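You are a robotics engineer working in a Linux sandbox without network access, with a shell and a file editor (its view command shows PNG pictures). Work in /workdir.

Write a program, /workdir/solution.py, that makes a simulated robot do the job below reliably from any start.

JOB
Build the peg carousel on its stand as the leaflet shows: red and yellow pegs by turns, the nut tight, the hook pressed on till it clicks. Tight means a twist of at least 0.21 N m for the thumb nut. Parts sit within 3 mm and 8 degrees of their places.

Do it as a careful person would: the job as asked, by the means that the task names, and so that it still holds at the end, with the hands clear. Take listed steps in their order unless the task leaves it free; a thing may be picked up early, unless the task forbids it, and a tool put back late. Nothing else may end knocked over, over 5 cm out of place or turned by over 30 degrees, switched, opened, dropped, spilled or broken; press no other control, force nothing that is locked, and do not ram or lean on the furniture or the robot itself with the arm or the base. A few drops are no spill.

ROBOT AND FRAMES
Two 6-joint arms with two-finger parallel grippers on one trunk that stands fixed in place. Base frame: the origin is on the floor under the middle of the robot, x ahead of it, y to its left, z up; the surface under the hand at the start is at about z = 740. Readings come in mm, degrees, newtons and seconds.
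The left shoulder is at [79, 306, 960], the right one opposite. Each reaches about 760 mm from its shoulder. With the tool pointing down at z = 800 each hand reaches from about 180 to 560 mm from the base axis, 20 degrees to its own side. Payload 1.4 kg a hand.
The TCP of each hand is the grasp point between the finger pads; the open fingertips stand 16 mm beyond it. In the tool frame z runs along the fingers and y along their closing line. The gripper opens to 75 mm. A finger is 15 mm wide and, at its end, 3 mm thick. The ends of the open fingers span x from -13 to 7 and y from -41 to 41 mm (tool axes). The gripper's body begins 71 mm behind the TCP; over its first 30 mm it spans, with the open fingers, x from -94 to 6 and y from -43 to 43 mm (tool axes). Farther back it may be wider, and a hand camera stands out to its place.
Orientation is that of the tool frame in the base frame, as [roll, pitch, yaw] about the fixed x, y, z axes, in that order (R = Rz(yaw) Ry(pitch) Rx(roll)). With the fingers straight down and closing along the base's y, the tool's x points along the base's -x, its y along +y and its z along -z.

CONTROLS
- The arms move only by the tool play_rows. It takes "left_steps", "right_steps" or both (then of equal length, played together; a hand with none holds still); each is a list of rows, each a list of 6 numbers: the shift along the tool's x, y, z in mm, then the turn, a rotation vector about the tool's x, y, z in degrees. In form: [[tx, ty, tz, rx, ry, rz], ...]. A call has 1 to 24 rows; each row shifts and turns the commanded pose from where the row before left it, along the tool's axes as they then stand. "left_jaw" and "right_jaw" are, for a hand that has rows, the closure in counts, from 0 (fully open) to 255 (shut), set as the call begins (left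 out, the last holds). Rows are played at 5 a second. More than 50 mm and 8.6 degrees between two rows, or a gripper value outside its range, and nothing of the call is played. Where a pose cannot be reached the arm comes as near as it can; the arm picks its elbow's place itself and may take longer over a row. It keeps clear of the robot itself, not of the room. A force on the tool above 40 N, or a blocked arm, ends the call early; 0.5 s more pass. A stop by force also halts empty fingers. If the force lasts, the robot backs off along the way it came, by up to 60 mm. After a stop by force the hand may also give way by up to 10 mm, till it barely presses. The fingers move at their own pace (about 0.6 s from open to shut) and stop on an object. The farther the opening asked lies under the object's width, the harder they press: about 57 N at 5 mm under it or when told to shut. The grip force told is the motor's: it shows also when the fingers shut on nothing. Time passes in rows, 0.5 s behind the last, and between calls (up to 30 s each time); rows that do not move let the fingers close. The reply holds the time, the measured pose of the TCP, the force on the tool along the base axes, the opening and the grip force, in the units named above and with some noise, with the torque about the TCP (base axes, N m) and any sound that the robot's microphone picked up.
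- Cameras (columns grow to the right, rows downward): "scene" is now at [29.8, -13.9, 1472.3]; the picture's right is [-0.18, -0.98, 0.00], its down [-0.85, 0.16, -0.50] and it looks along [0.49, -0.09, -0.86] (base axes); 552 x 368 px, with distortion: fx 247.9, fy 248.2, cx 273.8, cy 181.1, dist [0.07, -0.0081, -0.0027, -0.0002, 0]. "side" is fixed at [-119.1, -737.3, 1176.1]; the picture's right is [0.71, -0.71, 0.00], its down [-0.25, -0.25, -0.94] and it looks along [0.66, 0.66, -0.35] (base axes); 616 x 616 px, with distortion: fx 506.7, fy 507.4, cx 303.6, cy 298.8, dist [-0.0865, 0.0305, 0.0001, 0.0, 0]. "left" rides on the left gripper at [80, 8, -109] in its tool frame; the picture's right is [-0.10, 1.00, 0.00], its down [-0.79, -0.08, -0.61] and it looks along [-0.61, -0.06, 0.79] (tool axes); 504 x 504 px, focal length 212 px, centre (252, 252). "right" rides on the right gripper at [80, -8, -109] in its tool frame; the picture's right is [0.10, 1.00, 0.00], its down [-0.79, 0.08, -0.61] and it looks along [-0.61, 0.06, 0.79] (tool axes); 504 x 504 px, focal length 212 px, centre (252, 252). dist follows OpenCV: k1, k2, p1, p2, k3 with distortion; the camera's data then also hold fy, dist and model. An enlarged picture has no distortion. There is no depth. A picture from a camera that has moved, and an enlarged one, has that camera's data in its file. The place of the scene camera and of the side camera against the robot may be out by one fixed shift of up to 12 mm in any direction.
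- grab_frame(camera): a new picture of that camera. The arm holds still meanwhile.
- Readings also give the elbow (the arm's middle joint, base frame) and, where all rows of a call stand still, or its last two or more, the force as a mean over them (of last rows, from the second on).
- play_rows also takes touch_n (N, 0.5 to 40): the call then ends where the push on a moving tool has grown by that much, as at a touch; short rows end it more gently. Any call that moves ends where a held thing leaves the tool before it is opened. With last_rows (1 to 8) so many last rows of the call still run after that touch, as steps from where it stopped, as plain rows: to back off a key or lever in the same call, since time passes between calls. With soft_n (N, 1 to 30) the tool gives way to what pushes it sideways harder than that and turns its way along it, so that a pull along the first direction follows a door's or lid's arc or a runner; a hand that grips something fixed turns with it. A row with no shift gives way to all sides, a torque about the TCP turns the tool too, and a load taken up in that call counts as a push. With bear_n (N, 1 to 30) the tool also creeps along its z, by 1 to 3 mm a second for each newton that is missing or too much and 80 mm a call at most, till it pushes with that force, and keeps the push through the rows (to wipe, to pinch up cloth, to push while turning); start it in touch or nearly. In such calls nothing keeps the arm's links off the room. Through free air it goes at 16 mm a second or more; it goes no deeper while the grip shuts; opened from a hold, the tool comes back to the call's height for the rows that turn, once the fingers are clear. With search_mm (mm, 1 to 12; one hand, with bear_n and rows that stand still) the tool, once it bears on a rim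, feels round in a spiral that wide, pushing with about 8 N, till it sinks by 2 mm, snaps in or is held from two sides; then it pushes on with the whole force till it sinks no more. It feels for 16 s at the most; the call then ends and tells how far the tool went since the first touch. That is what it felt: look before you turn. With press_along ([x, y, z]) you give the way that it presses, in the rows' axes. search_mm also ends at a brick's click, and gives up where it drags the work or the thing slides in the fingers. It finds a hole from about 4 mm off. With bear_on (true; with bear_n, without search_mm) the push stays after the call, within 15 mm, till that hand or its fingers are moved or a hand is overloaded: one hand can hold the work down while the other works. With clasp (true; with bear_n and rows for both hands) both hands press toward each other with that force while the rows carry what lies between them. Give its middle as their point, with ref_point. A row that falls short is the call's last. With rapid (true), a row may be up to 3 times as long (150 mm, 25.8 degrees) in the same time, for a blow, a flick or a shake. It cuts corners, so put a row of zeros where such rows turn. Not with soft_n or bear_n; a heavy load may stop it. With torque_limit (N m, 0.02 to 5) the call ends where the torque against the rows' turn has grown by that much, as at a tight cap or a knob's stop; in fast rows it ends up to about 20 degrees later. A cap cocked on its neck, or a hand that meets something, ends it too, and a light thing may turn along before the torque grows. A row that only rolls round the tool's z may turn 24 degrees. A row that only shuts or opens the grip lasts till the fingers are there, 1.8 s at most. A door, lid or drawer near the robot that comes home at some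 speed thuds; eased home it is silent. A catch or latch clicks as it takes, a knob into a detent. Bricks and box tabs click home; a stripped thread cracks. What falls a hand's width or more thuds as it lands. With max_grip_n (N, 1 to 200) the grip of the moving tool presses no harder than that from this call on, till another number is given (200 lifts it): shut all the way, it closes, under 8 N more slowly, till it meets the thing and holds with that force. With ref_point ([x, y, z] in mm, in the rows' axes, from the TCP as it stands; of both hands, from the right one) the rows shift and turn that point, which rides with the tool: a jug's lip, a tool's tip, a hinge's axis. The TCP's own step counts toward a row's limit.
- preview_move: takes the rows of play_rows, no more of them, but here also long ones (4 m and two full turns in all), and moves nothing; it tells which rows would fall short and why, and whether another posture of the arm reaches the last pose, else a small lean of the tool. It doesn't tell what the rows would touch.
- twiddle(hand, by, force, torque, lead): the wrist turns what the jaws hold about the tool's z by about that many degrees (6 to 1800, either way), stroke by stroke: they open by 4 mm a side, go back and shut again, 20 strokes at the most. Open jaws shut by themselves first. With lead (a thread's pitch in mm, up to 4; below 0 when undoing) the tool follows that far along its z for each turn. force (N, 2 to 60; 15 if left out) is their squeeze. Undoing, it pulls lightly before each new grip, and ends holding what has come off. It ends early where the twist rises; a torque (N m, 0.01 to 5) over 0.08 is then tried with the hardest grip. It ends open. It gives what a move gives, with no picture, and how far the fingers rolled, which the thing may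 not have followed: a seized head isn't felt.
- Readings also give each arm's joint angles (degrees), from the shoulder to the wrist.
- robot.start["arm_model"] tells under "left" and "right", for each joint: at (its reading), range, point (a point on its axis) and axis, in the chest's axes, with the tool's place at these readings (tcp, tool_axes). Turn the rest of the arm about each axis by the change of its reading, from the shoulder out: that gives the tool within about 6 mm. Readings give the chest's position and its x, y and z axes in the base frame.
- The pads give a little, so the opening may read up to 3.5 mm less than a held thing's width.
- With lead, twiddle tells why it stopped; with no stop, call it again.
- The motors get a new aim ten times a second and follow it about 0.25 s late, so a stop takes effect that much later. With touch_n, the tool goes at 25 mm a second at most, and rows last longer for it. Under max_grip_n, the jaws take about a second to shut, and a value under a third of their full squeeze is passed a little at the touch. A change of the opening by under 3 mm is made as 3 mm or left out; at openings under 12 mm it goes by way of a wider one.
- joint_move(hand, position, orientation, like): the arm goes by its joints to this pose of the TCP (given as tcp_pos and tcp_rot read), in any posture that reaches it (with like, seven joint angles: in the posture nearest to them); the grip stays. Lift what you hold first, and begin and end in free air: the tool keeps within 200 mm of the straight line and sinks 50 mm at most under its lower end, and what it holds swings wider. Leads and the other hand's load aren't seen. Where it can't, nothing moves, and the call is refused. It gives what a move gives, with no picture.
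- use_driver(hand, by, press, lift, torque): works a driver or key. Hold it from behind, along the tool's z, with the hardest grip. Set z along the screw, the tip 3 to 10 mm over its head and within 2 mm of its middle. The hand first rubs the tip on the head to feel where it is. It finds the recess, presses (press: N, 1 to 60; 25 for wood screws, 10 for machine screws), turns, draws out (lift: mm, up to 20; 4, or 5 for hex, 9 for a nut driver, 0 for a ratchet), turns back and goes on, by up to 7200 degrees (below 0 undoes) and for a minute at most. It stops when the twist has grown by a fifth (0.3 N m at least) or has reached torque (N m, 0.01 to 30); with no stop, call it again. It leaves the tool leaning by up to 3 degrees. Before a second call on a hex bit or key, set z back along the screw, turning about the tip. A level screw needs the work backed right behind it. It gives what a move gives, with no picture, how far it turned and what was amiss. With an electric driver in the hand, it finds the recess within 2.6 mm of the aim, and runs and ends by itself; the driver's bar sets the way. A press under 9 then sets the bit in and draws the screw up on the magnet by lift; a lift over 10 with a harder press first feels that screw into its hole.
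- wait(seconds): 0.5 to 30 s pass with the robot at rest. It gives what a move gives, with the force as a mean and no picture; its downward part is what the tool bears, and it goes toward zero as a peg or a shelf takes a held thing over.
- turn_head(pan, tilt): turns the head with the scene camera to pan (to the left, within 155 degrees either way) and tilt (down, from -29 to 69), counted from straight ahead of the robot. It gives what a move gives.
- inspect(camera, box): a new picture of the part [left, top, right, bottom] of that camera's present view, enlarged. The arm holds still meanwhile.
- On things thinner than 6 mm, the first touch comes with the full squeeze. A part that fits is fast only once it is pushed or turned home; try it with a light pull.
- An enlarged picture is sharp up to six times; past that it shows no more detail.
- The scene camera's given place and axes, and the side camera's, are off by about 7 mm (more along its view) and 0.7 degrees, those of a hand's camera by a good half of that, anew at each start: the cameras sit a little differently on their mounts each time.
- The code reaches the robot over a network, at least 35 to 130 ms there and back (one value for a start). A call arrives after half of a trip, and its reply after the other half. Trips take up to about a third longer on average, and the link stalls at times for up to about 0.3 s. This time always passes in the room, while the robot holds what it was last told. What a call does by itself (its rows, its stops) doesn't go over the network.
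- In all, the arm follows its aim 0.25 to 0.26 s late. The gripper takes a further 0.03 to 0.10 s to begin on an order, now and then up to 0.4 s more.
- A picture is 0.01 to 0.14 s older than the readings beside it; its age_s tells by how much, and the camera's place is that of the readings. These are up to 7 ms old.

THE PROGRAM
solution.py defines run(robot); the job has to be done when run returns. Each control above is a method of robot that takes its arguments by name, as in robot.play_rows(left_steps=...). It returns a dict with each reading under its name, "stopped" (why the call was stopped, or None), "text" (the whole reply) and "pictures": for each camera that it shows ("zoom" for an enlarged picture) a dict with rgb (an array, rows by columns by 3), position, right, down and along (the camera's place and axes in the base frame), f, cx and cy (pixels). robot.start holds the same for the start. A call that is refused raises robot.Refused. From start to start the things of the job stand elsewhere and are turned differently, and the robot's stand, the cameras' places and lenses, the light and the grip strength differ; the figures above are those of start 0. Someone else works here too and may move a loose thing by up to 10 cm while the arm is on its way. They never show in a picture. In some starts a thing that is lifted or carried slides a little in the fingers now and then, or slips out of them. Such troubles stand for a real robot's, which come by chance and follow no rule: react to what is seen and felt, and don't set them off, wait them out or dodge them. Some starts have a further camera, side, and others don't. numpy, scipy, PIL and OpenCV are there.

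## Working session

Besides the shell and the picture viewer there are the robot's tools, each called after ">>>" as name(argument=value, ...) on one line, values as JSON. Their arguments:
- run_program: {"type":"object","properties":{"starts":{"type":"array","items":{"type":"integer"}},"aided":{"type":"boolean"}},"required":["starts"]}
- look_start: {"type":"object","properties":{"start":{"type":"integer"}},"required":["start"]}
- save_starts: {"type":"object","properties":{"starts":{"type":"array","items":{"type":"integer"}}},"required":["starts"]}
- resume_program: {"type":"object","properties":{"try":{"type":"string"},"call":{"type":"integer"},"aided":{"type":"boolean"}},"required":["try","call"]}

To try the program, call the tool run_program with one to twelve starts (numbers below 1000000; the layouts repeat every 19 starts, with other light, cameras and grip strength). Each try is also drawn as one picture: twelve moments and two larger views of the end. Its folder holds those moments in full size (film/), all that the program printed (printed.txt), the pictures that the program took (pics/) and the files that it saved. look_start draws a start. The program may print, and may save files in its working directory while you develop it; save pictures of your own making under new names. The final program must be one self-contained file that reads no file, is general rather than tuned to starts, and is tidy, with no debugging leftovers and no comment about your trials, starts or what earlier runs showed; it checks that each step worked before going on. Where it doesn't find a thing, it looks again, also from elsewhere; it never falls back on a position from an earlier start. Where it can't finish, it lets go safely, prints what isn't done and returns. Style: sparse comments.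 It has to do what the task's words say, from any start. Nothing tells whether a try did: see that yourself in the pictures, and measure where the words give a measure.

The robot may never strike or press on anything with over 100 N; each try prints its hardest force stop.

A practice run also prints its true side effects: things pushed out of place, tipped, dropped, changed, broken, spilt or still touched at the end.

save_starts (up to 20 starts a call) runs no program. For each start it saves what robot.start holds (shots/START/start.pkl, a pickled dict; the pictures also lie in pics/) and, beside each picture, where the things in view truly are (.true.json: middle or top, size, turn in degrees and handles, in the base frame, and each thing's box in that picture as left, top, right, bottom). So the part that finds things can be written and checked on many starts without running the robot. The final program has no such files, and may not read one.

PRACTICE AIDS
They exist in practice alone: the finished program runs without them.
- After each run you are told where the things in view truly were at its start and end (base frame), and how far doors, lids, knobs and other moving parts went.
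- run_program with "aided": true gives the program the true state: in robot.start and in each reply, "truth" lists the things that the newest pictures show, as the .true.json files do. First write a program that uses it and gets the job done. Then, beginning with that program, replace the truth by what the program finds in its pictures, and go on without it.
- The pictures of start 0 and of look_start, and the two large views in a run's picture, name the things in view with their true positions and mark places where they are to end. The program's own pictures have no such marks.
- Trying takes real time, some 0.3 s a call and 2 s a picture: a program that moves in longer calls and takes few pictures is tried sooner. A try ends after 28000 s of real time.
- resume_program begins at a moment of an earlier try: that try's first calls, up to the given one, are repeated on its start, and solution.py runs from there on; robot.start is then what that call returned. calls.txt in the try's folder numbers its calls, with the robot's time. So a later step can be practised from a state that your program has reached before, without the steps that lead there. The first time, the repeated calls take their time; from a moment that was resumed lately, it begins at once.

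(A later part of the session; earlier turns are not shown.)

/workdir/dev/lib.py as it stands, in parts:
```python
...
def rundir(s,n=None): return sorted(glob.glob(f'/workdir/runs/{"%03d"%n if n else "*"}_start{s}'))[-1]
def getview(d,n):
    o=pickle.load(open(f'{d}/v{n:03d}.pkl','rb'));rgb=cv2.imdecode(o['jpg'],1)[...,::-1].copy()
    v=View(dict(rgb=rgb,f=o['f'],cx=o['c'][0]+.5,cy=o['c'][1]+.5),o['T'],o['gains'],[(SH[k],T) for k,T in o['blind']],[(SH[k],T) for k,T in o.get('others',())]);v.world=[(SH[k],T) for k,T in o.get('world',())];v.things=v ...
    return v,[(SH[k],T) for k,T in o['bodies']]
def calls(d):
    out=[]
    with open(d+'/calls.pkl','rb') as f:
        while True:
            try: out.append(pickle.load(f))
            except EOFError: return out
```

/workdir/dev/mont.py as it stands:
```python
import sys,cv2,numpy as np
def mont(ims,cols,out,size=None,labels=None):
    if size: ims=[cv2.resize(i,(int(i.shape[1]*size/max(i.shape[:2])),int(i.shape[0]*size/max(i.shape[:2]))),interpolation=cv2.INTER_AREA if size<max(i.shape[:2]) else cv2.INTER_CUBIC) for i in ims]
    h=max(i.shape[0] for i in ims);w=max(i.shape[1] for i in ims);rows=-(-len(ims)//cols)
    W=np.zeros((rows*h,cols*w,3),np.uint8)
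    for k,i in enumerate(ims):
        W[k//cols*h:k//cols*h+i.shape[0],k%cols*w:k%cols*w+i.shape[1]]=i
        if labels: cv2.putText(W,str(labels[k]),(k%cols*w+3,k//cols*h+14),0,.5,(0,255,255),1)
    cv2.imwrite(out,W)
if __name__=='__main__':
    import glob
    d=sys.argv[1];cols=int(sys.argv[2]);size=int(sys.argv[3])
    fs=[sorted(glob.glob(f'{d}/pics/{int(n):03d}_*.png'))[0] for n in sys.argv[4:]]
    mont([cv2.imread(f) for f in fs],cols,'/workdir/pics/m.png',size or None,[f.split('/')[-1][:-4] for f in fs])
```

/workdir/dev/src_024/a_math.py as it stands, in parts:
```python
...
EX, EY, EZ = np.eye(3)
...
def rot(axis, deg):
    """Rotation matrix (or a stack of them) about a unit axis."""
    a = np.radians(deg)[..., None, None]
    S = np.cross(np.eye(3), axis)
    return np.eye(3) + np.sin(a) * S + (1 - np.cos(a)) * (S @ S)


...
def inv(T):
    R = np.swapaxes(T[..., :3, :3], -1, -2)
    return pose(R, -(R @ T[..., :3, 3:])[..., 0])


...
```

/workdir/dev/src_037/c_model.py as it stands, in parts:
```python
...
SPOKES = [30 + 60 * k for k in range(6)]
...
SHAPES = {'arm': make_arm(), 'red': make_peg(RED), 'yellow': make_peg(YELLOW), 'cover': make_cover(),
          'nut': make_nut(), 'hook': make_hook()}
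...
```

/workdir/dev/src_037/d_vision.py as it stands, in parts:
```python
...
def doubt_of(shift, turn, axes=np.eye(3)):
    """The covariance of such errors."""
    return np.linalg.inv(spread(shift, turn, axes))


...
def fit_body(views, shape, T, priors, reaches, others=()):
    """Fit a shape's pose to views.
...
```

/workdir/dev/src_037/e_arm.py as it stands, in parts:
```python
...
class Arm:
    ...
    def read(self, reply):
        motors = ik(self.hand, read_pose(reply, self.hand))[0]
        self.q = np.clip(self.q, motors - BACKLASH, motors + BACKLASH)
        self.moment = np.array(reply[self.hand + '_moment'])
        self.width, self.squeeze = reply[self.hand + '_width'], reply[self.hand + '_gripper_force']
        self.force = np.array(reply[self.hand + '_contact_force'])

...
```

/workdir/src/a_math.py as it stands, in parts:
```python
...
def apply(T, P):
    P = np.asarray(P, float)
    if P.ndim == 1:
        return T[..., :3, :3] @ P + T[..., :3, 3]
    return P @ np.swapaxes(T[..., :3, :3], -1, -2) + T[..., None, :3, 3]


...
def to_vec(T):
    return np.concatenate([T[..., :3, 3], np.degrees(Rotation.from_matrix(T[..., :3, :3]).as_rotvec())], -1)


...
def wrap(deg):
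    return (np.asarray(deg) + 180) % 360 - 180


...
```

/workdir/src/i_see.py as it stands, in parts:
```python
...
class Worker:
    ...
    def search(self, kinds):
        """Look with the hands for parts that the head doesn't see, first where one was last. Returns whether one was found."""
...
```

View /workdir/start0/pics/000_scene.png

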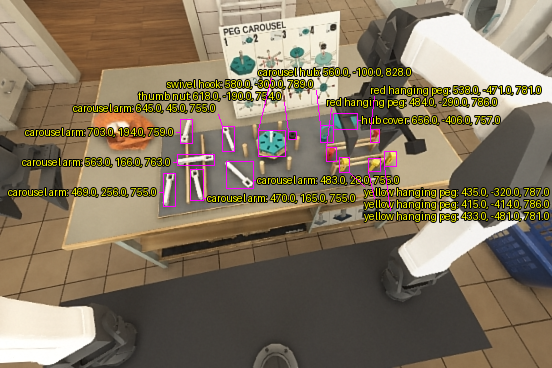

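```bash
cd /workdir; cat dev/lib.py | head -60; cat dev/t4.py | head -30; sed -n '/^def fit_body/,/^def fit_camera/p' src/d_vision.py; grep -n "^def \|^class " src/d_vision.py src/a_math.py
```

```text
import glob,pickle,sys,json,os
for _f in sorted(glob.glob('/workdir/src/[a-y]_*.py')): exec(compile(open(_f).read(),_f,'exec'))
sys.path.insert(0,'/workdir/dev')
from mont import mont
np.set_printoptions(precision=2,suppress=True,linewidth=170)
I4=np.eye(4)
def draw(v,items,up=1,col=(255,0,255),others=()):
    im=cv2.resize(v.rgb[...,::-1].copy(),None,fx=up,fy=up,interpolation=cv2.INTER_CUBIC)
    for sh,T in items:
        k,_=visible_edges(v,sh,T,list(others)+[b for b in getattr(v,'world',()) if not (b[0] is sh and np.abs(b[1]-T).max()<12)],900)
        for p in v.pixel(apply(T,sh.P[k])): cv2.circle(im,tuple(np.int32(np.round(((p+.5)*up-.5)*16))),10,col,-1,cv2.LINE_AA,4)
    return im
def pics(run):
    L=pickle.load(open(f'/workdir/runs/{run}/log.pkl','rb'));out=[];last=L[0][2]
    for n,(name,k,r) in enumerate(L):
        if 'left_tcp_pos' in r: last=r
        if name in('inspect','grab_frame'): out.append((n,name,k['camera'],list(r['pictures'].values())[0],last))
    return out,L[0][2]
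def load(s):
    o=pickle.load(open(sorted(glob.glob(f'/workdir/runs/01[12]_start{s}/out.pkl'))[-1],'rb'));K=find_kit(o['all'])
    m=mosaic(o['all'],[t for b,t in o['tiles']]);v=View(m,inv(K)@camera_pose(m));g=white_balance(v)
    H,sup,c=fit_camera(v,[(STAND,I4),(HUB,I4)],[],inv(v.T)[:3,3],[(v.T,spread(8,1))],[10,6,3,2,2])
    return o,K,v,sup
HUBS={0:(560,-100),1:(510,-100),8:(510,-100),2:(560,0),9:(560,0),12:(560,0),16:(560,0),3:(510,0),4:(510,50),6:(510,50),7:(510,50),11:(510,50),5:(460,200),10:(510,-50),18:(510,-50),13:(510,100),14:(560,-50),15:(510,150),17:(410,250)}
NAMES={'carousel arm':'arm','hub cover':'cover','red hanging peg':'red','yellow hanging peg':'yellow','thumb nut':'nut','swivel hook':'hook'}
def survey(s):
    o,K,v,sup=load(s);sol,cov=find_clutter(v)
    ign=cov|~area_mask(v,WORK_X,WORK_Y,(TABLE_Z,40))
    known=[(STAND,I4),(HUB,I4)];parts=[]
    for kind in ('cover','hook','red','yellow','nut','arm'):
        f=find_parts(v,kind,COUNTS[kind],known,ign);parts+=f;known+=[p.body for p in f]
    return o,K,v,sol,parts
def nominal_mount(hand):
    s = 1 if hand == 'left' else -1
    along = unit([-80, -8 * s, 103.6]);right = unit(np.cross(EZ, along)) * -1
    return pose(np.c_[right, np.cross(along, right), along], [80, 8 * s, -109])
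def note(*a,**k): pass
SH=dict(SHAPES,STAND=STAND,HUB=HUB,PALM=PALM,F1=FINGERS[1],F0=FINGERS[-1],CAMERA=CAMERA)
def rundir(s,n=None): return sorted(glob.glob(f'/workdir/runs/{"%03d"%n if n else "*"}_start{s}'))[-1]
def getview(d,n):
    o=pickle.load(open(f'{d}/v{n:03d}.pkl','rb'));rgb=cv2.imdecode(o['jpg'],1)[...,::-1].copy()
    v=View(dict(rgb=rgb,f=o['f'],cx=o['c'][0]+.5,cy=o['c'][1]+.5),o['T'],o['gains'],[(SH[k],T) for k,T in o['blind']],[(SH[k],T) for k,T in o.get('others',())]);v.world=[(SH[k],T) for k,T in o.get('world',())];v.things=v.world
    return v,[(SH[k],T) for k,T in o['bodies']]
def calls(d):
    out=[]
    with open(d+'/calls.pkl','rb') as f:
        while True:
            try: out.append(pickle.load(f))
            except EOFError: return out
exec(open('/workdir/dev/lib.py').read())
_n=note
exec(open('/workdir/dev/xp.py').read().replace("Rig.call = _counted",""))
def note(*a,**k): print(*a)
def loaded(d,n):
    return load_state(Builder,None,pickle.load(open(f'{d}/state{n:04d}.pkl','rb')))
if __name__=='__main__':
  w=loaded(rundir(1,24),int(sys.argv[1]))
  part=[p for p in w.world.parts if p.place][-1]
  for arm in w.arms.values():
    points=apply(part.T,SKINS[part.shape][::20])
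    rays = POSTS @ arm.mount[:3, :3] @ GAZE
    n = np.repeat(np.flatnonzero((rays[:, 2] < -0.22) & (rays[:, 2] > -0.75)), 3)
    rays, distance = rays[n], np.resize([280.0, 360, 450], len(n))
    eyes = points.mean(0) - rays * distance[:, None]
    q, margin = arm.joints(pose(POSTS[n], eyes - POSTS[n] @ arm.mount[:3, 3]))
    links = link_points(arm.hand, q)[:, 2:]
    a=margin>6;b=a&((links[..., 0] > 230) | (np.abs(links[..., 1]) > 280)).all(1)
    print(arm.hand,arm.q,len(n),a.sum(),b.sum())
    Q=q[b];T=arm.tool(Q);other=w.other(arm)
    cloud=np.r_[w.world.cloud(),gripper_cloud(other.tool(),other.width)]
    apart = np.linalg.norm(link_points(arm.hand, Q)[:, :, None] - link_points(other.hand, other.q), axis=-1).min((1, 2))
    for name,r in dict(g=gripper_room(T, arm.width, cloud), f=floor_room(T, arm.width), w=w.world.wrist_room(arm.hand, Q), a=(apart - 120) / 2).items(): print('  ',name,(r>19).sum(),np.percentile(r,[10,50,90]) if len(r) else '')
def fit_body(views, shape, T, priors, reaches, others=()):
    """Fit a shape's pose to views.

    Returns the pose, its information matrix, and the support of outline and inner edges with the outline's length."""
    for reach in reaches:
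        found = [Matches(v, shape, T, visible_edges(v, shape, T, others, 300), reach) for v in views]
        T, H = solve_pose(lambda X: [(m, inv(m.view.T) @ X, m.view.T, 1) for m in found],
                          T, shape.centre, priors, scales_for(reach), 3.0)
    tally = sum(m.tally(inv(m.view.T) @ T) for m in found)
    return T, H, np.r_[tally[1:] / max(tally[0], 12), tally[0]]


def fuse(views, shape, T, doubt, start, hiding, error):
    """Fit a pose to views in turn, each with a small error of its own. hiding(T) tells what may hide the shape.

    Returns the pose and, for each view, the pose as it shows there, its edge support and how well it is in sight."""
    fits = {}
    for view in views:
        centre = apply(T, shape.centre)
        ray = centre - view.T[:3, 3]
        axes, distance = swing(EZ, unit(ray)), np.linalg.norm(ray)
        total = doubt + doubt_of([error, error, 0.012 * distance], [0.8, 0.8, 0.3], axes)
        aside = np.sqrt(np.diag(axes.T @ total[:3, :3] @ axes)[:2].max())
        aside += 0.6 * shape.radius * np.radians(np.sqrt(np.diag(total)[3:].max()))
        reaches = [r for r in (24, 14, 8) if r < 2.5 * aside * view.f / distance]
        X = start
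        for some in filter(None, (reaches, [5, 3])):
            X, H, support = fit_body([view], shape, X, [(T, np.linalg.inv(total))], some, hiding(X))
        fits[view] = X, support[0], min(support[2] / 50, 1)
        if support[0] > 0.42 and support[2] > 15:
            gain = doubt @ np.linalg.inv(total)
            start = T = nudged(T, gain @ offset_from(X, T, shape.centre), centre)
            doubt = doubt - gain @ (total - np.linalg.inv(H)) @ gain.T
    return T, fits


def fit_camera(view, bodies, others, point, priors, reaches):
src/d_vision.py:5:def ramp(x, zero, one):
src/d_vision.py:9:def camera_pose(picture):
src/d_vision.py:14:class View:
src/d_vision.py:99:def sample(image, uv):
src/d_vision.py:104:def visible_edges(view, shape, T, others=(), most=500):
src/d_vision.py:126:def floor_height(P):
src/d_vision.py:131:def behind_mat(P, eye):
src/d_vision.py:137:def near_segment(p, a, b):
src/d_vision.py:142:class Matches:
src/d_vision.py:196:def spread(shift, turn, axes=np.eye(3)):
src/d_vision.py:202:def doubt_of(shift, turn, axes=np.eye(3)):
src/d_vision.py:207:def nudged(T, x, pivot):
src/d_vision.py:211:def offset_from(T, T0, point):
src/d_vision.py:216:def solve_pose(groups, T, point, priors, scales, edge_error):
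src/d_vision.py:236:def scales_for(reach):
src/d_vision.py:240:def fit_body(views, shape, T, priors, reaches, others=()):
src/d_vision.py:252:def fuse(views, shape, T, doubt, start, hiding, error):
src/d_vision.py:276:def fit_camera(view, bodies, others, point, priors, reaches):
src/d_vision.py:287:def silhouette(view, shape, T, origin=(0, 0), size=None, scale=1.0):
src/d_vision.py:299:def masked(view, bodies):
src/a_math.py:22:class Trouble(Exception):
src/a_math.py:28:def rot(axis, deg):
src/a_math.py:35:def pose(R=None, p=(0, 0, 0)):
src/a_math.py:43:def inv(T):
src/a_math.py:48:def apply(T, P):
src/a_math.py:55:def shifted(T, d):
src/a_math.py:61:def turned(T, R, about):
src/a_math.py:67:def from_vec(v):
src/a_math.py:72:def to_vec(T):
src/a_math.py:76:def gap(A, B):
src/a_math.py:82:def blend(A, B, s):
src/a_math.py:87:def unit(v):
src/a_math.py:92:def angle(a, b):
src/a_math.py:96:def swing(a, b):
src/a_math.py:104:def wrap(deg):
src/a_math.py:117:def arm_chain(hand, q):
src/a_math.py:130:def link_points(hand, q):
src/a_math.py:137:def arms_apart(hand, q, other_q):
src/a_math.py:144:def fk(hand, q):
src/a_math.py:148:def ik(hand, T, zero=0.0):
src/a_math.py:168:def read_pose(reply, hand):
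src/a_math.py:173:def joints_told(hand, q):
```

```bash
cd /workdir; export OMP_NUM_THREADS=1; cat > dev/a1.py <<'E'
exec(open('/workdir/dev/lib.py').read())
import re
for s in sys.argv[2:]:
    d=rundir(s,int(sys.argv[1])); print('==',s)
    for line in open(d+'/out.txt'):
        if ' survey ' not in line: continue
        v,b=getview(d,int(re.search(r'\[v(\d+)\]',line).group(1)))
        hub=b[1][1]
        arms=[(sh,T) for sh,T in b if sh is SHAPES['arm'] and T[2,3]>55]
        if len(arms)<6: continue
        out={};pg={}
        for sh,T in arms:
            a=SPOKES[np.argmin([abs(wrap(np.degrees(np.arctan2(T[1,3],T[0,3]))-k)) for k in SPOKES])]
            oth=[x for x in b if x[1] is not T]
            X,H,sup=fit_body([v],sh,T,[(T,np.linalg.inv(doubt_of([.5,.6,.2],[.3,.2,2.5],T)))],[6,4,2.5],oth)
            out[a]=(apply(X,[93.7,0,8])@rot(EZ,a)@EY,sup[0])
        for sh,T in b:
            if sh in (SHAPES['red'],SHAPES['yellow']) and T[2,3]>65:
                a=SPOKES[np.argmin([abs(wrap(np.degrees(np.arctan2(T[1,3],T[0,3]))-k)) for k in SPOKES])]
                X,H,sup=fit_body([v],sh,T,[(T,np.linalg.inv(doubt_of([2,2,.2],[1,1,3],T)))],[6,4,2.5],[x for x in b if x[1] is not T])
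                pg[a]=X[:3,3]@rot(EZ,a)@EY
        print(line.split()[1].rjust(6),'hub %5.1f'%(np.radians(to_vec(hub)[5])*123),' '.join('%5.1f'%out[a][0] for a in SPOKES),'| sup %.2f |'%min(o[1] for o in out.values()),' '.join('%5.1f'%pg[a] if a in pg else '     ' for a in SPOKES))
E
python3 dev/a1.py 34 77 80 84 85 88 89 91 92 95 106 112 128
```

```text
== 77
 1211s hub   0.4   1.0  -1.1   0.5  -1.0   1.2  -0.1 | sup 0.79 |                                    
 1732s hub  -2.6  -0.0  -2.2  -1.4  -3.4  -1.8  -2.4 | sup 0.79 |                                    
 2288s hub  -2.4   1.0  -2.0  -1.2  -3.1  -2.1  -1.8 | sup 0.79 |   0.7  -1.8  -0.9  -3.1  -2.4  -1.7
== 80
  972s hub   0.1  -0.6  -1.0  -0.6   1.0   0.9   0.9 | sup 0.90 |                                    
 1476s hub  -2.8  -1.7  -1.8  -1.6  -1.1  -3.7  -2.3 | sup 0.87 |                                    
 2043s hub  -2.8  -1.6  -1.8  -1.6  -1.2  -4.0  -2.2 | sup 0.84 |  -1.4  -0.9  -0.9  -1.4  -4.7  -2.7
== 84
  791s hub  -1.0  -2.3  -1.8  -1.3  -1.5  -0.0   0.4 | sup 0.90 |                                    
 1283s hub  -2.7  -4.7  -6.2  -6.4  -3.9  -2.0  -3.2 | sup 0.66 |                                    
 1852s hub  -1.9  -2.8  -5.9  -5.7  -3.1  -2.0  -3.4 | sup 0.77 |  -2.7  -6.2  -6.4  -3.5  -2.2  -3.5
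== 85
  838s hub   0.0   0.3   0.5   0.6   0.3  -0.1   0.3 | sup 0.91 |                                    
 1454s hub  -2.5  -3.6  -1.4  -2.8  -3.4  -3.6  -4.0 | sup 0.87 |                                    
 1872s hub  -2.4  -3.6   0.4  -2.8  -3.4  -3.4  -3.8 | sup 0.80 |  -3.1  -0.1  -2.6  -3.2  -3.6  -4.6
== 88
  702s hub   0.4   0.1  -0.8  -0.6   1.0  -0.0   1.1 | sup 0.88 |                                    
  747s hub   0.1   0.1  -0.9  -0.6   1.0  -0.0   1.1 | sup 0.88 |                                    
  786s hub   0.1   0.1  -0.9  -0.6   1.0  -0.0   1.1 | sup 0.88 |                                    
  827s hub   0.1   0.1  -0.8  -0.6   1.0  -0.0   1.1 | sup 0.88 |                                    
 1467s hub  -2.7  -5.0  -4.0  -2.3  -1.4  -3.9  -4.2 | sup 0.88 |                                    
 1949s hub  -2.7  -4.3  -3.9  -2.2  -1.2  -3.4  -4.3 | sup 0.89 |  -3.5  -3.8  -1.4  -0.9  -4.5  -4.5
== 89
  692s hub  -1.0  -0.2  -1.6  -1.7  -0.6   0.1   1.3 | sup 0.79 |                                    
 1186s hub  -2.5  -0.9  -2.0  -2.8  -1.3  -0.9  -1.0 | sup 0.83 |                                    
 1679s hub  -2.4   0.7  -2.8  -2.5  -1.4  -0.3  -1.3 | sup 0.76 |   1.3  -3.0  -2.9  -1.5  -0.8  -1.6
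== 91
  700s hub  -0.4  -0.1  -0.9   0.2  -0.5  -0.4   0.2 | sup 0.86 |                                    
  747s hub  -0.4  -0.1  -0.9   0.2  -0.5  -0.4   0.2 | sup 0.86 |                                    
  790s hub  -0.4  -0.1  -0.9   0.2  -0.5  -0.4   0.2 | sup 0.86 |                                    
  832s hub  -0.4  -0.1  -0.9   0.2  -0.5  -0.4   0.2 | sup 0.86 |                                    
 1325s hub  -2.8  -1.5  -2.1  -2.1  -0.7  -1.1  -2.3 | sup 0.89 |                                    
 1438s hub  -2.6  -1.4  -2.1  -2.1  -0.6  -1.0  -2.3 | sup 0.84 |                                    
 1897s hub  -2.2  -0.6  -1.7  -1.6  -0.1  -0.2  -1.8 | sup 0.73 |  -0.8  -1.2  -1.5  -0.4  -1.1  -1.9
== 92
  810s hub  -0.1   0.1  -1.6   0.1  -0.3  -0.5   0.4 | sup 0.76 |                                    
 1302s hub  -2.9  -1.5  -2.0  -1.9  -1.9  -1.5  -2.0 | sup 0.80 |                                    
 1417s hub  -2.8  -1.5  -1.9  -1.9  -1.8  -1.5  -1.9 | sup 0.79 |                                    
 1933s hub  -2.7  -0.4  -1.4  -1.6  -1.6  -2.0  -1.6 | sup 0.82 |   0.4  -0.5  -1.2  -1.1  -1.7  -2.2
== 95
  999s hub   0.2   0.3   0.5   0.6   0.9   1.0   0.1 | sup 0.91 |                                    
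 1502s hub  -3.2  -6.1  -3.1  -3.2  -3.4  -2.2  -5.6 | sup 0.88 |                                    
 2001s hub  -3.2  -6.5  -3.5  -3.3  -3.5  -2.1  -5.9 | sup 0.82 |        -2.9  -3.7  -4.6  -2.7  -6.4
 2001s hub  -3.2  -6.5  -3.5  -3.3  -3.6  -2.1  -5.9 | sup 0.82 |        -3.0  -3.7  -4.6  -2.7  -6.4
 2176s hub  -1.4  -4.1  -1.8  -1.5  -1.4   0.0  -4.0 | sup 0.69 |        -1.7  -1.8  -2.4  -0.9  -4.6
 2277s hub  -3.0  -5.8  -3.7  -3.7  -3.4  -2.0  -5.9 | sup 0.82 |        -3.9  -4.1  -3.8  -2.4  -6.7
 2944s hub   1.9   4.8   0.7   2.1   2.5   4.2   0.5 | sup 0.19 |   2.4   1.3   2.1   1.8   3.5   0.0
== 106
  760s hub   0.6  -1.3  -1.2   0.1  -0.6   0.8   0.4 | sup 0.88 |                                    
 1356s hub  -2.8  -4.0  -3.5  -2.3  -3.5  -4.6  -4.3 | sup 0.85 |                                    
 1792s hub  -2.7  -3.7  -3.3  -2.2  -3.5  -4.3  -4.1 | sup 0.82 |  -3.1  -3.5  -1.3  -3.6  -4.6      
 1854s hub  -2.7  -3.7  -3.3  -2.2  -3.4  -4.3  -4.1 | sup 0.81 |  -3.1  -3.5  -1.4  -3.6  -4.6      
 1911s hub  -2.6  -3.7  -3.3  -2.2  -3.5  -4.3  -4.1 | sup 0.82 |  -3.1  -3.5  -1.4  -3.6  -4.6      
 2007s hub  -2.6  -3.7  -3.2  -2.2  -3.4  -4.3  -4.1 | sup 0.81 |  -3.1  -3.5  -1.3  -3.6  -4.6      
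 2076s hub  -2.7  -3.8  -3.3  -2.3  -3.5  -4.4  -4.0 | sup 0.82 |  -3.2  -3.7  -1.4  -3.6  -4.6  -4.6
== 112
  587s hub   0.7  -0.2  -1.0   0.5   0.6  -0.2   0.4 | sup 0.90 |                                    
 1084s hub  -2.5  -0.7  -2.1  -3.0  -0.4  -1.0  -1.4 | sup 0.86 |                                    
 1208s hub  -2.4  -0.6  -2.0  -1.9  -0.8  -0.9  -1.4 | sup 0.42 |              -1.4  -0.3            
 1516s hub  -2.2  -0.4  -1.7   0.2  -0.6  -0.9  -1.1 | sup 0.43 |  -0.2  -1.8        -0.3  -1.9  -1.3
 1622s hub  -2.2  -0.3  -1.7   0.2  -0.6  -0.9  -1.1 | sup 0.45 |  -0.2  -1.8   0.1  -0.4  -2.0  -1.3
== 128
  901s hub   0.6   2.0  -0.9   0.4  -0.5  -1.2   1.5 | sup 0.88 |                                    
 1120s hub  -0.1   0.3  -0.9   0.4  -0.6  -1.4   1.4 | sup 0.85 |                                    
 1590s hub  -2.8  -5.2  -4.6  -5.2  -3.7  -3.4  -4.0 | sup 0.86 |                                    
 2170s hub  -2.8  -5.0  -4.0  -4.9  -3.7  -2.4  -4.5 | sup 0.85 |  -5.1  -2.8  -4.2  -4.0  -3.3  -4.3
```

```bash
cd /workdir; for s in 84 95 128 106 88 85 80 77 91 92 112 89; do echo -n "$s: "; grep -E " (stroke|regrip|twist) " runs/034_start$s/out.txt | awk '$3=="stroke"{printf "%s ", $4} $3=="regrip"{ if($6=="True") printf "|G%s ", $5} $3=="twist"{printf "%d ", $5*100}' ; echo; done; grep -E " (stroke|regrip|twist|turned) " runs/034_start84/out.txt | tail -22 | cut -c1-150
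```

```text
84: right |G0.95 2 1 -3 1 8 9 8 8 15 9 13 12 7 15 5 14 24 12 14 12 13 20 16 14 11 23 14 11 9 21 27 9 10 17 17 21 21 5 4 0 10 |G0.61 -4 -3 2 0 -3 1 2 0 -3 3 0 3 1 2 2 4 0 4 0 0 -1 -4 0 -2 3 |G-0.52 -2 -1 -2 1 1 3 -2 0 0 -2 -2 1 -5 -2 4 -3 6 26 35 47 
95: right |G0.75 4 2 0 3 3 -4 3 6 6 3 6 4 3 2 8 13 |G0.15 -1 8 6 13 8 20 18 22 27 22 20 26 33 20 27 39 28 
128: right |G0.57 0 4 12 8 -4 2 3 5 7 11 5 14 10 8 8 21 27 26 40 
106: left |G0.82 2 2 4 3 2 4 3 8 12 10 14 11 2 5 6 4 11 8 7 1 7 4 9 |G-0.13 -1 4 -3 4 4 3 3 0 2 2 -1 4 2 4 9 3 8 5 |G-0.30 -2 4 3 7 12 8 3 0 4 3 10 19 19 13 21 17 19 32 31 21 42 
88: left |G0.87 -3 0 3 5 0 3 8 3 4 6 5 7 5 6 |G0.32 22 12 16 18 31 26 36 
85: right |G0.07 9 0 3 7 4 6 6 11 16 9 11 12 12 16 4 10 20 6 10 10 |G1.59 -2 -2 6 3 6 1 4 2 7 4 0 4 3 2 |G0.49 -1 4 2 3 1 -1 0 0 7 5 4 -2 1 3 |G1.16 4 -4 2 -2 5 7 -2 1 -4 -4 5 8 6 1 |G1.13 -2 1 0 1 1 6 1 9 2 4 3 4 2 1 |G-0.11 4 -1 1 3 7 4 6 4 7 4 8 11 15 7 9 13 |G0.16 19 19 30 19 21 30 20 36 25 26 
80: left |G0.26 -2 0 7 1 7 5 5 7 2 4 6 5 2 3 10 14 16 |G-0.11 6 24 8 10 22 15 34 18 20 23 25 39 
77: right |G0.77 3 -2 -4 -1 0 3 -1 4 5 2 -1 -2 1 1 -1 0 -3 -1 -1 |G0.18 3 -2 -3 -1 3 2 -3 0 0 2 3 0 5 3 1 -1 -1 8 6 |G-0.01 3 0 5 10 17 11 20 31 25 30 33 
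91: left |G0.34 4 1 0 -2 3 1 -1 -5 -1 3 4 -3 -1 -2 -1 2 -1 0 1 0 1 -1 1 0 0 |G-0.94 1 1 3 1 -2 1 4 -2 3 1 0 6 3 5 7 12 9 7 11 20 14 15 34 38 
92: right |G0.69 1 4 3 6 0 2 5 7 5 3 7 8 13 |G0.87 24 33 23 25 21 24 23 31 36 
112: left |G0.94 2 -5 2 -4 5 -1 1 2 3 0 0 4 4 2 1 2 5 3 2 1 -4 3 -1 -3 5 |G0.06 1 -5 -3 -4 -7 -2 -1 -1 3 -1 5 13 11 10 17 14 11 19 26 23 33 39 
89: left |G0.56 -2 2 1 2 4 -5 -2 -4 2 -3 -2 4 0 -1 -1 1 3 1 -1 0 -3 -1 3 -2 |G-1.07 0 2 2 3 -6 4 -2 6 5 3 3 4 5 1 6 4 -10 4 8 28 37 43 
706 1168s twist -90.0 0.03 [ 0.49 -0.    1.28  0.11 -0.12  0.53] 27.7 
717 1183s regrip gap -0.52 True [-0.53 -0.51 -0.25 -0.35  0.26  0.06] [ 0.96  1.35 -1.47  0.21 -0.09  0.07] 27.9 52.3 
718 1184s twist 131.5 -0.02 [ 0.62  0.72 -1.48  0.07  0.02  0.43] 27.9 
719 1185s twist 128.0 -0.01 [ 0.91  0.89 -0.8   0.27 -0.24  0.65] 27.9 
720 1186s twist 124.5 -0.02 [ 1.56  0.94 -1.33  0.3  -0.39  0.48] 27.9 
721 1187s twist 114.5 0.01 [ 0.67  1.31 -1.36  0.05 -0.08  0.82] 27.9 
722 1188s twist 104.5 0.01 [ 1.77  1.65 -1.06  0.17 -0.34  0.69] 27.9 
723 1189s twist 94.5 0.03 [ 1.08  1.41 -1.37  0.39 -0.31  0.91] 27.9 
724 1190s twist 84.5 -0.02 [ 1.26  1.41 -1.66  0.39 -0.31  0.7 ] 27.9 
725 1191s twist 74.5 0.00 [ 1.93  1.53 -1.67  0.51 -0.03  0.24] 27.9 
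726 1192s twist 64.5 0.00 [ 1.76  1.7  -1.18  0.32 -0.13  0.63] 27.9 
727 1193s twist 54.5 -0.02 [ 1.43  1.49 -0.54  0.72 -0.52  0.43] 27.9 
728 1194s twist 44.5 -0.02 [ 1.07  1.4  -1.29  0.39 -0.21  0.7 ] 27.9 
729 1195s twist 34.5 0.01 [ 1.32  1.23 -0.93  0.4   0.02  0.58] 27.9 
730 1196s twist 24.5 -0.05 [ 1.31  1.93 -1.43  0.15 -0.32  0.35] 27.9 
731 1197s twist 14.5 -0.02 [ 0.91  1.68 -1.44  0.19 -0.33  0.29] 27.9 
732 1198s twist 4.5 0.04 [ 1.09  1.32 -1.78  0.41 -0.27  0.54] 27.9 
733 1199s twist -5.5 -0.03 [ 0.75  0.89 -1.88  0.37 -0.16  0.34] 27.9 
734 1200s twist -15.5 0.06 [ 0.98  1.03 -1.17  0.57  0.01  0.92] 27.9 
735 1201s twist -25.5 0.26 [ 1.    1.06 -0.88  0.28 -0.08  2.13] 27.9 
736 1202s twist -29.0 0.35 [ 1.47  1.27 -0.76  0.35 -0.2   2.67] 27.9 
737 1203s twist -32.5 0.47 [ 1.13  1.11 -0.78  0.47 -0.62  2.95] 27.9 
```

```bash
cd /workdir; cat > dev/a2.py <<'E'
exec(open('/workdir/dev/lib.py').read())
d=rundir(sys.argv[1],int(sys.argv[2])); C={c['n']:c for c in calls(d)}
L=[l for l in open(d+'/out.txt') if l.split()[2:3] and l.split()[2] in('stroke','regrip','twist')]
hand=[l.split()[3] for l in L if ' stroke ' in l][-1]
on=False
for l in L:
    w=l.split(); on|=w[2]=='regrip' and w[5]=='True'
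    if w[2]=='stroke': print(l[:110].strip())
    if on and int(sys.argv[3])<=int(w[0])<=int(sys.argv[4]):
        r=C[int(w[0])]['r']; print(l.strip()[:96].ljust(96),r[hand+'_contact_force'],r[hand+'_moment'],r[hand+'_gripper_force'])
E
python3 dev/a2.py 84 34 0 678 | cut -c1-170 | awk 'NR<4||NR%2==0'; python3 dev/a2.py 92 34 0 9999 | cut -c1-170
```

```text
525 911s stroke right [ -1.72   0.    18.78   0.   170.     0.  ] 135.0 -90.0
631 1094s regrip gap 0.95 True [-0.04 -0.42 -0.37 -0.14  0.1  -0.04] [ 0.73  0.46 -2.36 -0.02  0 [-4.8, -2.3, 0.2] [0.03, -0.05, -0.01] 35.2
632 1095s twist 131.5 0.02 [ 2.17  0.88 -1.29  0.1  -0.21  0.49] 27.4                            [1.7, 0.0, 0.3] [-0.04, 0.14, 0.1] 35.7
633 1096s twist 128.0 0.01 [ 1.37  0.53 -1.24 -0.02 -0.11  0.81] 27.4                            [-1.5, -1.2, -2.8] [-0.04, 0.06, 0.09] 35.8
635 1097s twist 114.5 0.01 [ 1.69  0.6  -0.78  0.16 -0.33  1.16] 27.4                            [0.9, 0.2, -3.8] [-0.06, 0.02, 0.09] 35.8
637 1099s twist 94.5 0.09 [ 1.24  0.95 -0.42  0.3  -0.38  0.87] 27.4                             [5.4, 2.9, -2.1] [-0.04, 0.01, 0.17] 35.4
639 1101s twist 74.5 0.08 [ 0.89  0.11 -1.72  0.04 -0.01  0.89] 27.6                             [-8.3, -2.8, -2.7] [0.02, -0.07, 0.16] 36.1
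641 1103s twist 61.0 0.09 [ 0.68  0.25 -1.15  0.13 -0.1   1.2 ] 27.6                             [2.9, 1.8, -3.0] [-0.05, 0.05, 0.17] 35.5
643 1105s twist 54.0 0.12 [ 0.68  0.09 -1.48  0.13  0.13  1.43] 27.6                             [-1.7, -0.2, -1.5] [0.05, 0.02, 0.2] 35.2
645 1107s twist 47.0 0.15 [ 0.77  0.32 -0.55 -0.   -0.08  1.12] 27.6                             [12.0, 4.6, 0.5] [-0.07, 0.22, 0.23] 36.1
647 1108s twist 40.0 0.14 [ 0.13  0.6  -0.4   0.24 -0.12  1.18] 27.6                             [9.3, 4.4, -0.4] [-0.13, 0.15, 0.22] 35.4
649 1110s twist 33.0 0.12 [-0.3   0.4  -1.65  0.1   0.28  1.3 ] 27.6                             [-7.8, -3.2, -2.2] [0.02, -0.07, 0.2] 35.7
651 1112s twist 26.0 0.12 [-0.03  0.29 -0.65  0.21  0.11  1.48] 27.6                             [3.6, 2.5, -1.3] [-0.02, 0.1, 0.2] 35.3
653 1113s twist 19.0 0.20 [-0.4   0.63 -1.72  0.33  0.24  1.09] 27.6                             [-5.2, -2.0, -1.7] [0.12, 0.02, 0.28] 36.4
655 1115s twist 12.0 0.14 [-1.02  0.79 -0.94  0.44  0.34  1.29] 27.6                             [-7.8, -2.8, -6.2] [0.12, -0.08, 0.22] 35.4
657 1117s twist 5.0 0.23 [-0.56  1.37 -0.76  0.33  0.22  1.53] 27.6                              [-5.6, -2.9, -3.4] [0.24, -0.09, 0.31] 36.0
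659 1118s twist -2.0 0.11 [-0.58  1.43 -0.56  0.51  0.39  1.32] 27.6                             [5.0, 2.2, -0.4] [0.07, -0.03, 0.19] 36.0
661 1120s twist -9.0 0.21 [-1.04  1.4  -0.57  0.48  0.41  1.55] 27.6                             [5.6, 2.7, -1.8] [-0.02, -0.06, 0.29] 35.8
663 1122s twist -16.0 0.09 [-0.78  1.73 -1.73  0.54  0.69  1.08] 27.6                            [-9.5, -4.6, -0.3] [0.13, -0.09, 0.17] 35.8
665 1124s twist -29.5 0.17 [-0.37  2.22 -0.84  0.83  0.3   1.09] 27.6                            [3.5, 1.2, -2.3] [0.16, 0.09, 0.25] 36.3
667 1126s twist -36.5 0.21 [-0.24  2.64 -0.83  0.83 -0.01  1.73] 27.4                            [5.3, 0.7, -1.5] [0.23, 0.09, 0.29] 36.0
669 1127s twist -43.5 0.05 [-0.77  2.74 -0.85  0.76  0.27  1.17] 27.4                            [-3.2, -0.6, -1.5] [0.2, 0.02, 0.13] 35.3
671 1129s twist -57.0 0.00 [0.05 2.47 0.05 0.98 0.24 0.96] 27.4                                  [-2.2, 0.1, -2.7] [0.06, -0.05, 0.08] 35.2
603 978s stroke right [-10.32   0.    18.18   0.   135.     0.  ] 85.0 -25.0
776 1245s regrip gap 0.69 True [ 0.31 -0.93 -0.35 -0.12  0.14  0.08] [ 0.09 -0.88 -0.58 -0.11  0 [-5.6, -2.2, 0.0] [0.05, -0.03, 0.01] 35.3
777 1246s twist 81.5 0.01 [ 0.19 -0.94  0.69  0.09  0.11 -0.11] 27.3                             [10.8, 3.2, 0.5] [-0.06, 0.14, 0.09] 35.4
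778 1246s twist 78.0 0.04 [ 0.14 -0.73  0.69  0.09  0.14  0.15] 27.3                             [11.1, 3.1, 0.6] [-0.02, 0.16, 0.12] 35.1
779 1247s twist 74.5 0.03 [ 0.31 -0.65  0.69  0.07  0.17  0.21] 27.3                             [10.8, 3.5, 0.3] [-0.05, 0.15, 0.11] 34.9
780 1248s twist 64.5 0.06 [ 0.53 -1.13  0.02  0.04  0.21  0.14] 27.3                             [-0.7, -0.8, 0.1] [0.04, 0.02, 0.14] 34.9
781 1249s twist 54.5 0.00 [ 0.93 -0.92  0.5  -0.06  0.25  0.32] 27.3                             [4.6, 0.7, 0.4] [0.09, 0.06, 0.08] 35.8
782 1250s twist 44.5 0.02 [ 0.45 -1.54  0.42  0.21  0.09  0.21] 27.3                             [5.0, 1.1, 1.2] [-0.06, 0.18, 0.1] 35.1
783 1251s twist 34.5 0.05 [ 0.69 -1.25  0.3   0.12  0.21  0.18] 27.3                             [4.2, 0.0, 2.6] [0.11, -0.04, 0.13] 35.1
784 1252s twist 24.5 0.07 [-0.01 -0.98 -0.61 -0.    0.13 -0.03] 27.3                             [-3.5, -4.7, 2.3] [0.13, 0.02, 0.15] 35.4
785 1253s twist 14.5 0.05 [ 0.05 -1.29 -0.83  0.19  0.18  0.49] 27.3                             [-8.1, -6.6, 1.8] [0.19, -0.1, 0.13] 35.1
786 1254s twist 4.5 0.03 [-0.23 -1.09 -0.66  0.09  0.04  0.2 ] 27.3                              [-5.3, -6.0, -0.3] [0.18, 0.07, 0.11] 34.7
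787 1255s twist -5.5 0.07 [-0.35 -0.9  -0.34 -0.18  0.12  0.43] 27.3                             [-5.9, -5.8, -0.3] [0.22, -0.04, 0.15] 35.8
788 1256s twist -15.5 0.08 [-0.33 -1.05 -0.33 -0.11  0.4   0.69] 27.3                            [-5.7, -7.2, 0.4] [0.23, -0.05, 0.16] 36.3
789 1257s twist -25.0 0.13 [-0.34 -0.86  0.06 -0.19  0.38  0.64] 27.3                            [-5.9, -8.5, -0.8] [0.27, -0.03, 0.21] 35.5
794 1264s regrip gap 0.87 True [-0.44 -0.03 -0.13 -0.06  0.01 -0.06] [ 0.28 -0.12 -0.43 -0.04 -0 [-5.1, -1.5, 0.1] [-0.02, -0.01, -0.05] 35.3
795 1265s twist 81.5 0.24 [ 0.33  0.09  0.11  0.45 -0.67  1.4 ] 27.8                             [3.6, -0.6, -0.3] [0.03, 0.05, 0.32] 36.2
796 1266s twist 78.0 0.33 [ 0.95  0.66  0.39  0.72 -1.07  1.6 ] 27.8                             [10.6, 2.7, -0.1] [0.01, 0.11, 0.41] 36.4
797 1266s twist 74.5 0.23 [ 1.17  1.46  0.37  0.19 -0.75  1.58] 27.8                             [6.8, 1.8, 0.3] [-0.04, 0.04, 0.31] 36.7
798 1267s twist 71.0 0.25 [ 1.35  2.19  0.66  0.51 -0.78  1.4 ] 27.8                             [9.0, 2.4, 1.0] [0.02, 0.17, 0.33] 36.5
799 1268s twist 67.5 0.21 [ 1.65  1.91  0.77  0.65 -0.49  1.  ] 27.6                             [10.5, 3.1, -0.4] [0.01, 0.17, 0.29] 34.3
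800 1269s twist 64.0 0.24 [ 2.16  2.3   0.96  0.69 -0.79  1.13] 27.3                             [10.4, 4.6, 0.5] [-0.07, 0.32, 0.32] 33.8
801 1269s twist 60.5 0.23 [ 2.58  2.17  0.58  0.59 -1.12  1.77] 27.3                             [6.1, 2.8, 0.3] [-0.01, 0.1, 0.31] 32.2
802 1270s twist 57.0 0.31 [ 2.81  1.93  0.5   0.35 -1.23  2.06] 27.3                             [6.4, 2.3, -0.1] [-0.12, 0.1, 0.39] 33.3
803 1271s twist 53.5 0.36 [ 3.14  1.95  0.53  0.14 -1.26  2.41] 27.3                             [6.7, 1.6, 0.3] [-0.05, 0.11, 0.44] 33.0
```

```bash
cd /workdir
for s in 84 95 128 85 92 106 88; do echo -n "$s: "; grep -B3 " stroke " runs/034_start$s/out.txt | grep -E "STATE|stroke" | cut -c1-90 | tr '\n' ' '; grep -A400 " stroke " runs/034_start$s/out.txt | grep -m1 STATE; done; grep -E " (regrip|turned) " runs/034_start84/out.txt | cut -c1-150 | head -24
```

```text
84: 525 911s STATE 525 real 1393  525 911s stroke right [ -1.72   0.    18.78   0.   170.     0.  ] 135.0 -90.0  739 1206s STATE 739 real 2053 
95: 672 1118s STATE 672 real 1669  672 1118s stroke right [-10.32   0.    18.18   0.   135.     0.  ] 90.0 -45.0  898 1424s STATE 898 real 2203 
128: 707 1176s STATE 707 real 1806  707 1176s stroke right [-10.32   0.    18.18   0.   135.     0.  ] 85.0 -35.0  913 1479s STATE 913 real 2342 
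85: 597 952s STATE 597 real 1539  597 952s stroke right [-10.32   0.    18.18   0.   135.     0.  ] 90.0 -25.0  950 1358s STATE 950 real 2339 
92: 603 978s STATE 603 real 1647  603 978s stroke right [-10.32   0.    18.18   0.   135.     0.  ] 85.0 -25.0  805 1273s STATE 805 real 2178 
106: 552 871s STATE 552 real 1393  552 871s stroke left [ -4.4    0.    19.25   0.   160.     0.  ] 50.0 -110.0  849 1243s STATE 849 real 2062 
88: 629 998s STATE 629 real 1524  629 998s stroke left [-10.32   0.    18.18   0.   135.     0.  ] 25.0 -90.0  924 1353s STATE 924 real 2101 
537 933s regrip gap 8.89 False [-0.36 -0.49 -0.59  0.14 -0.13  0.15] [ 0.48 -0.96  0.55  0.38 -0.22  0.  ] 28.3 5.9 
539 940s turned 225.0 [-1.83  0.84 -1.94  0.25  0.42  0.75] [-3.7 -1.1  1.1] [-0.04 -0.1   0.07] 28.3 
546 952s regrip gap 7.74 False [-0.41  0.48 -0.11  0.12  0.1   0.15] [-1.07  1.04 -4.55  0.24  0.44  0.42] 27.7 12.5 
548 959s turned 225.0 [-0.81  0.9  -5.94  0.11  0.52  0.26] [-3.2 -1.7  0.9] [ 0.04 -0.19  0.11] 27.7 
564 978s regrip gap 6.52 False [ 0.04  0.43 -0.23  0.06  0.02  0.  ] [ 0.33  0.59 -1.25  0.09 -0.03  0.04] 28.1 13.4 
566 986s turned 225.0 [-0.92  2.44 -3.24  0.32  0.29  0.57] [3.9 1.5 4.9] [-0.02 -0.12  0.08] 28.1 
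574 999s regrip gap 5.27 False [-0.58  0.61  0.15 -0.1   0.48  0.19] [-0.19  0.65 -1.35 -0.07  0.3   0.48] 27.7 12.4 
576 1006s turned 225.0 [-0.27  3.75 -2.91  0.39  0.33  0.49] [6.  2.6 2.9] [ 0.04 -0.18  0.08] 27.7 
584 1019s regrip gap 4.38 False [ 0.82  0.3   0.67  0.1  -0.1  -0.  ] [ 1.51  1.41  0.9   0.06 -0.36  0.09] 28.5 9.4 
586 1027s turned 225.0 [ 0.29  4.34 -1.1   0.93 -0.11  0.56] [8.  4.3 6. ] [-0.12  0.12  0.06] 28.5 
602 1046s regrip gap 3.47 False [ 0.98 -0.67 -0.64  0.13 -0.24 -0.09] [ 1.62  0.79  2.11  0.29 -0.66 -0.06] 27.7 7.0 
604 1054s turned 225.0 [-0.77  2.94 -0.38  0.32  0.16  0.89] [-3.9 -1.9  1. ] [-0.01 -0.12  0.05] 27.7 
622 1074s regrip gap 2.06 False [-0.73 -0.43  0.22  0.01 -0.03 -0.03] [ 1.88  1.11  0.86  0.38 -0.62  0.18] 28.3 13.0 
624 1082s turned 225.0 [-0.8   3.55 -1.94  0.59  0.26  0.67] [-6.7 -2.5  1.6] [ 0.01 -0.17  0.06] 28.3 
631 1094s regrip gap 0.95 True [-0.04 -0.42 -0.37 -0.14  0.1  -0.04] [ 0.73  0.46 -2.36 -0.02  0.19  0.28] 27.4 35.2 
681 1143s regrip gap 0.61 True [ 0.21 -0.38 -0.57  0.19 -0.4   0.13] [ 1.79  0.41  2.12  0.28 -0.79 -0.01] 27.7 52.0 
717 1183s regrip gap -0.52 True [-0.53 -0.51 -0.25 -0.35  0.26  0.06] [ 0.96  1.35 -1.47  0.21 -0.09  0.07] 27.9 52.3 
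```

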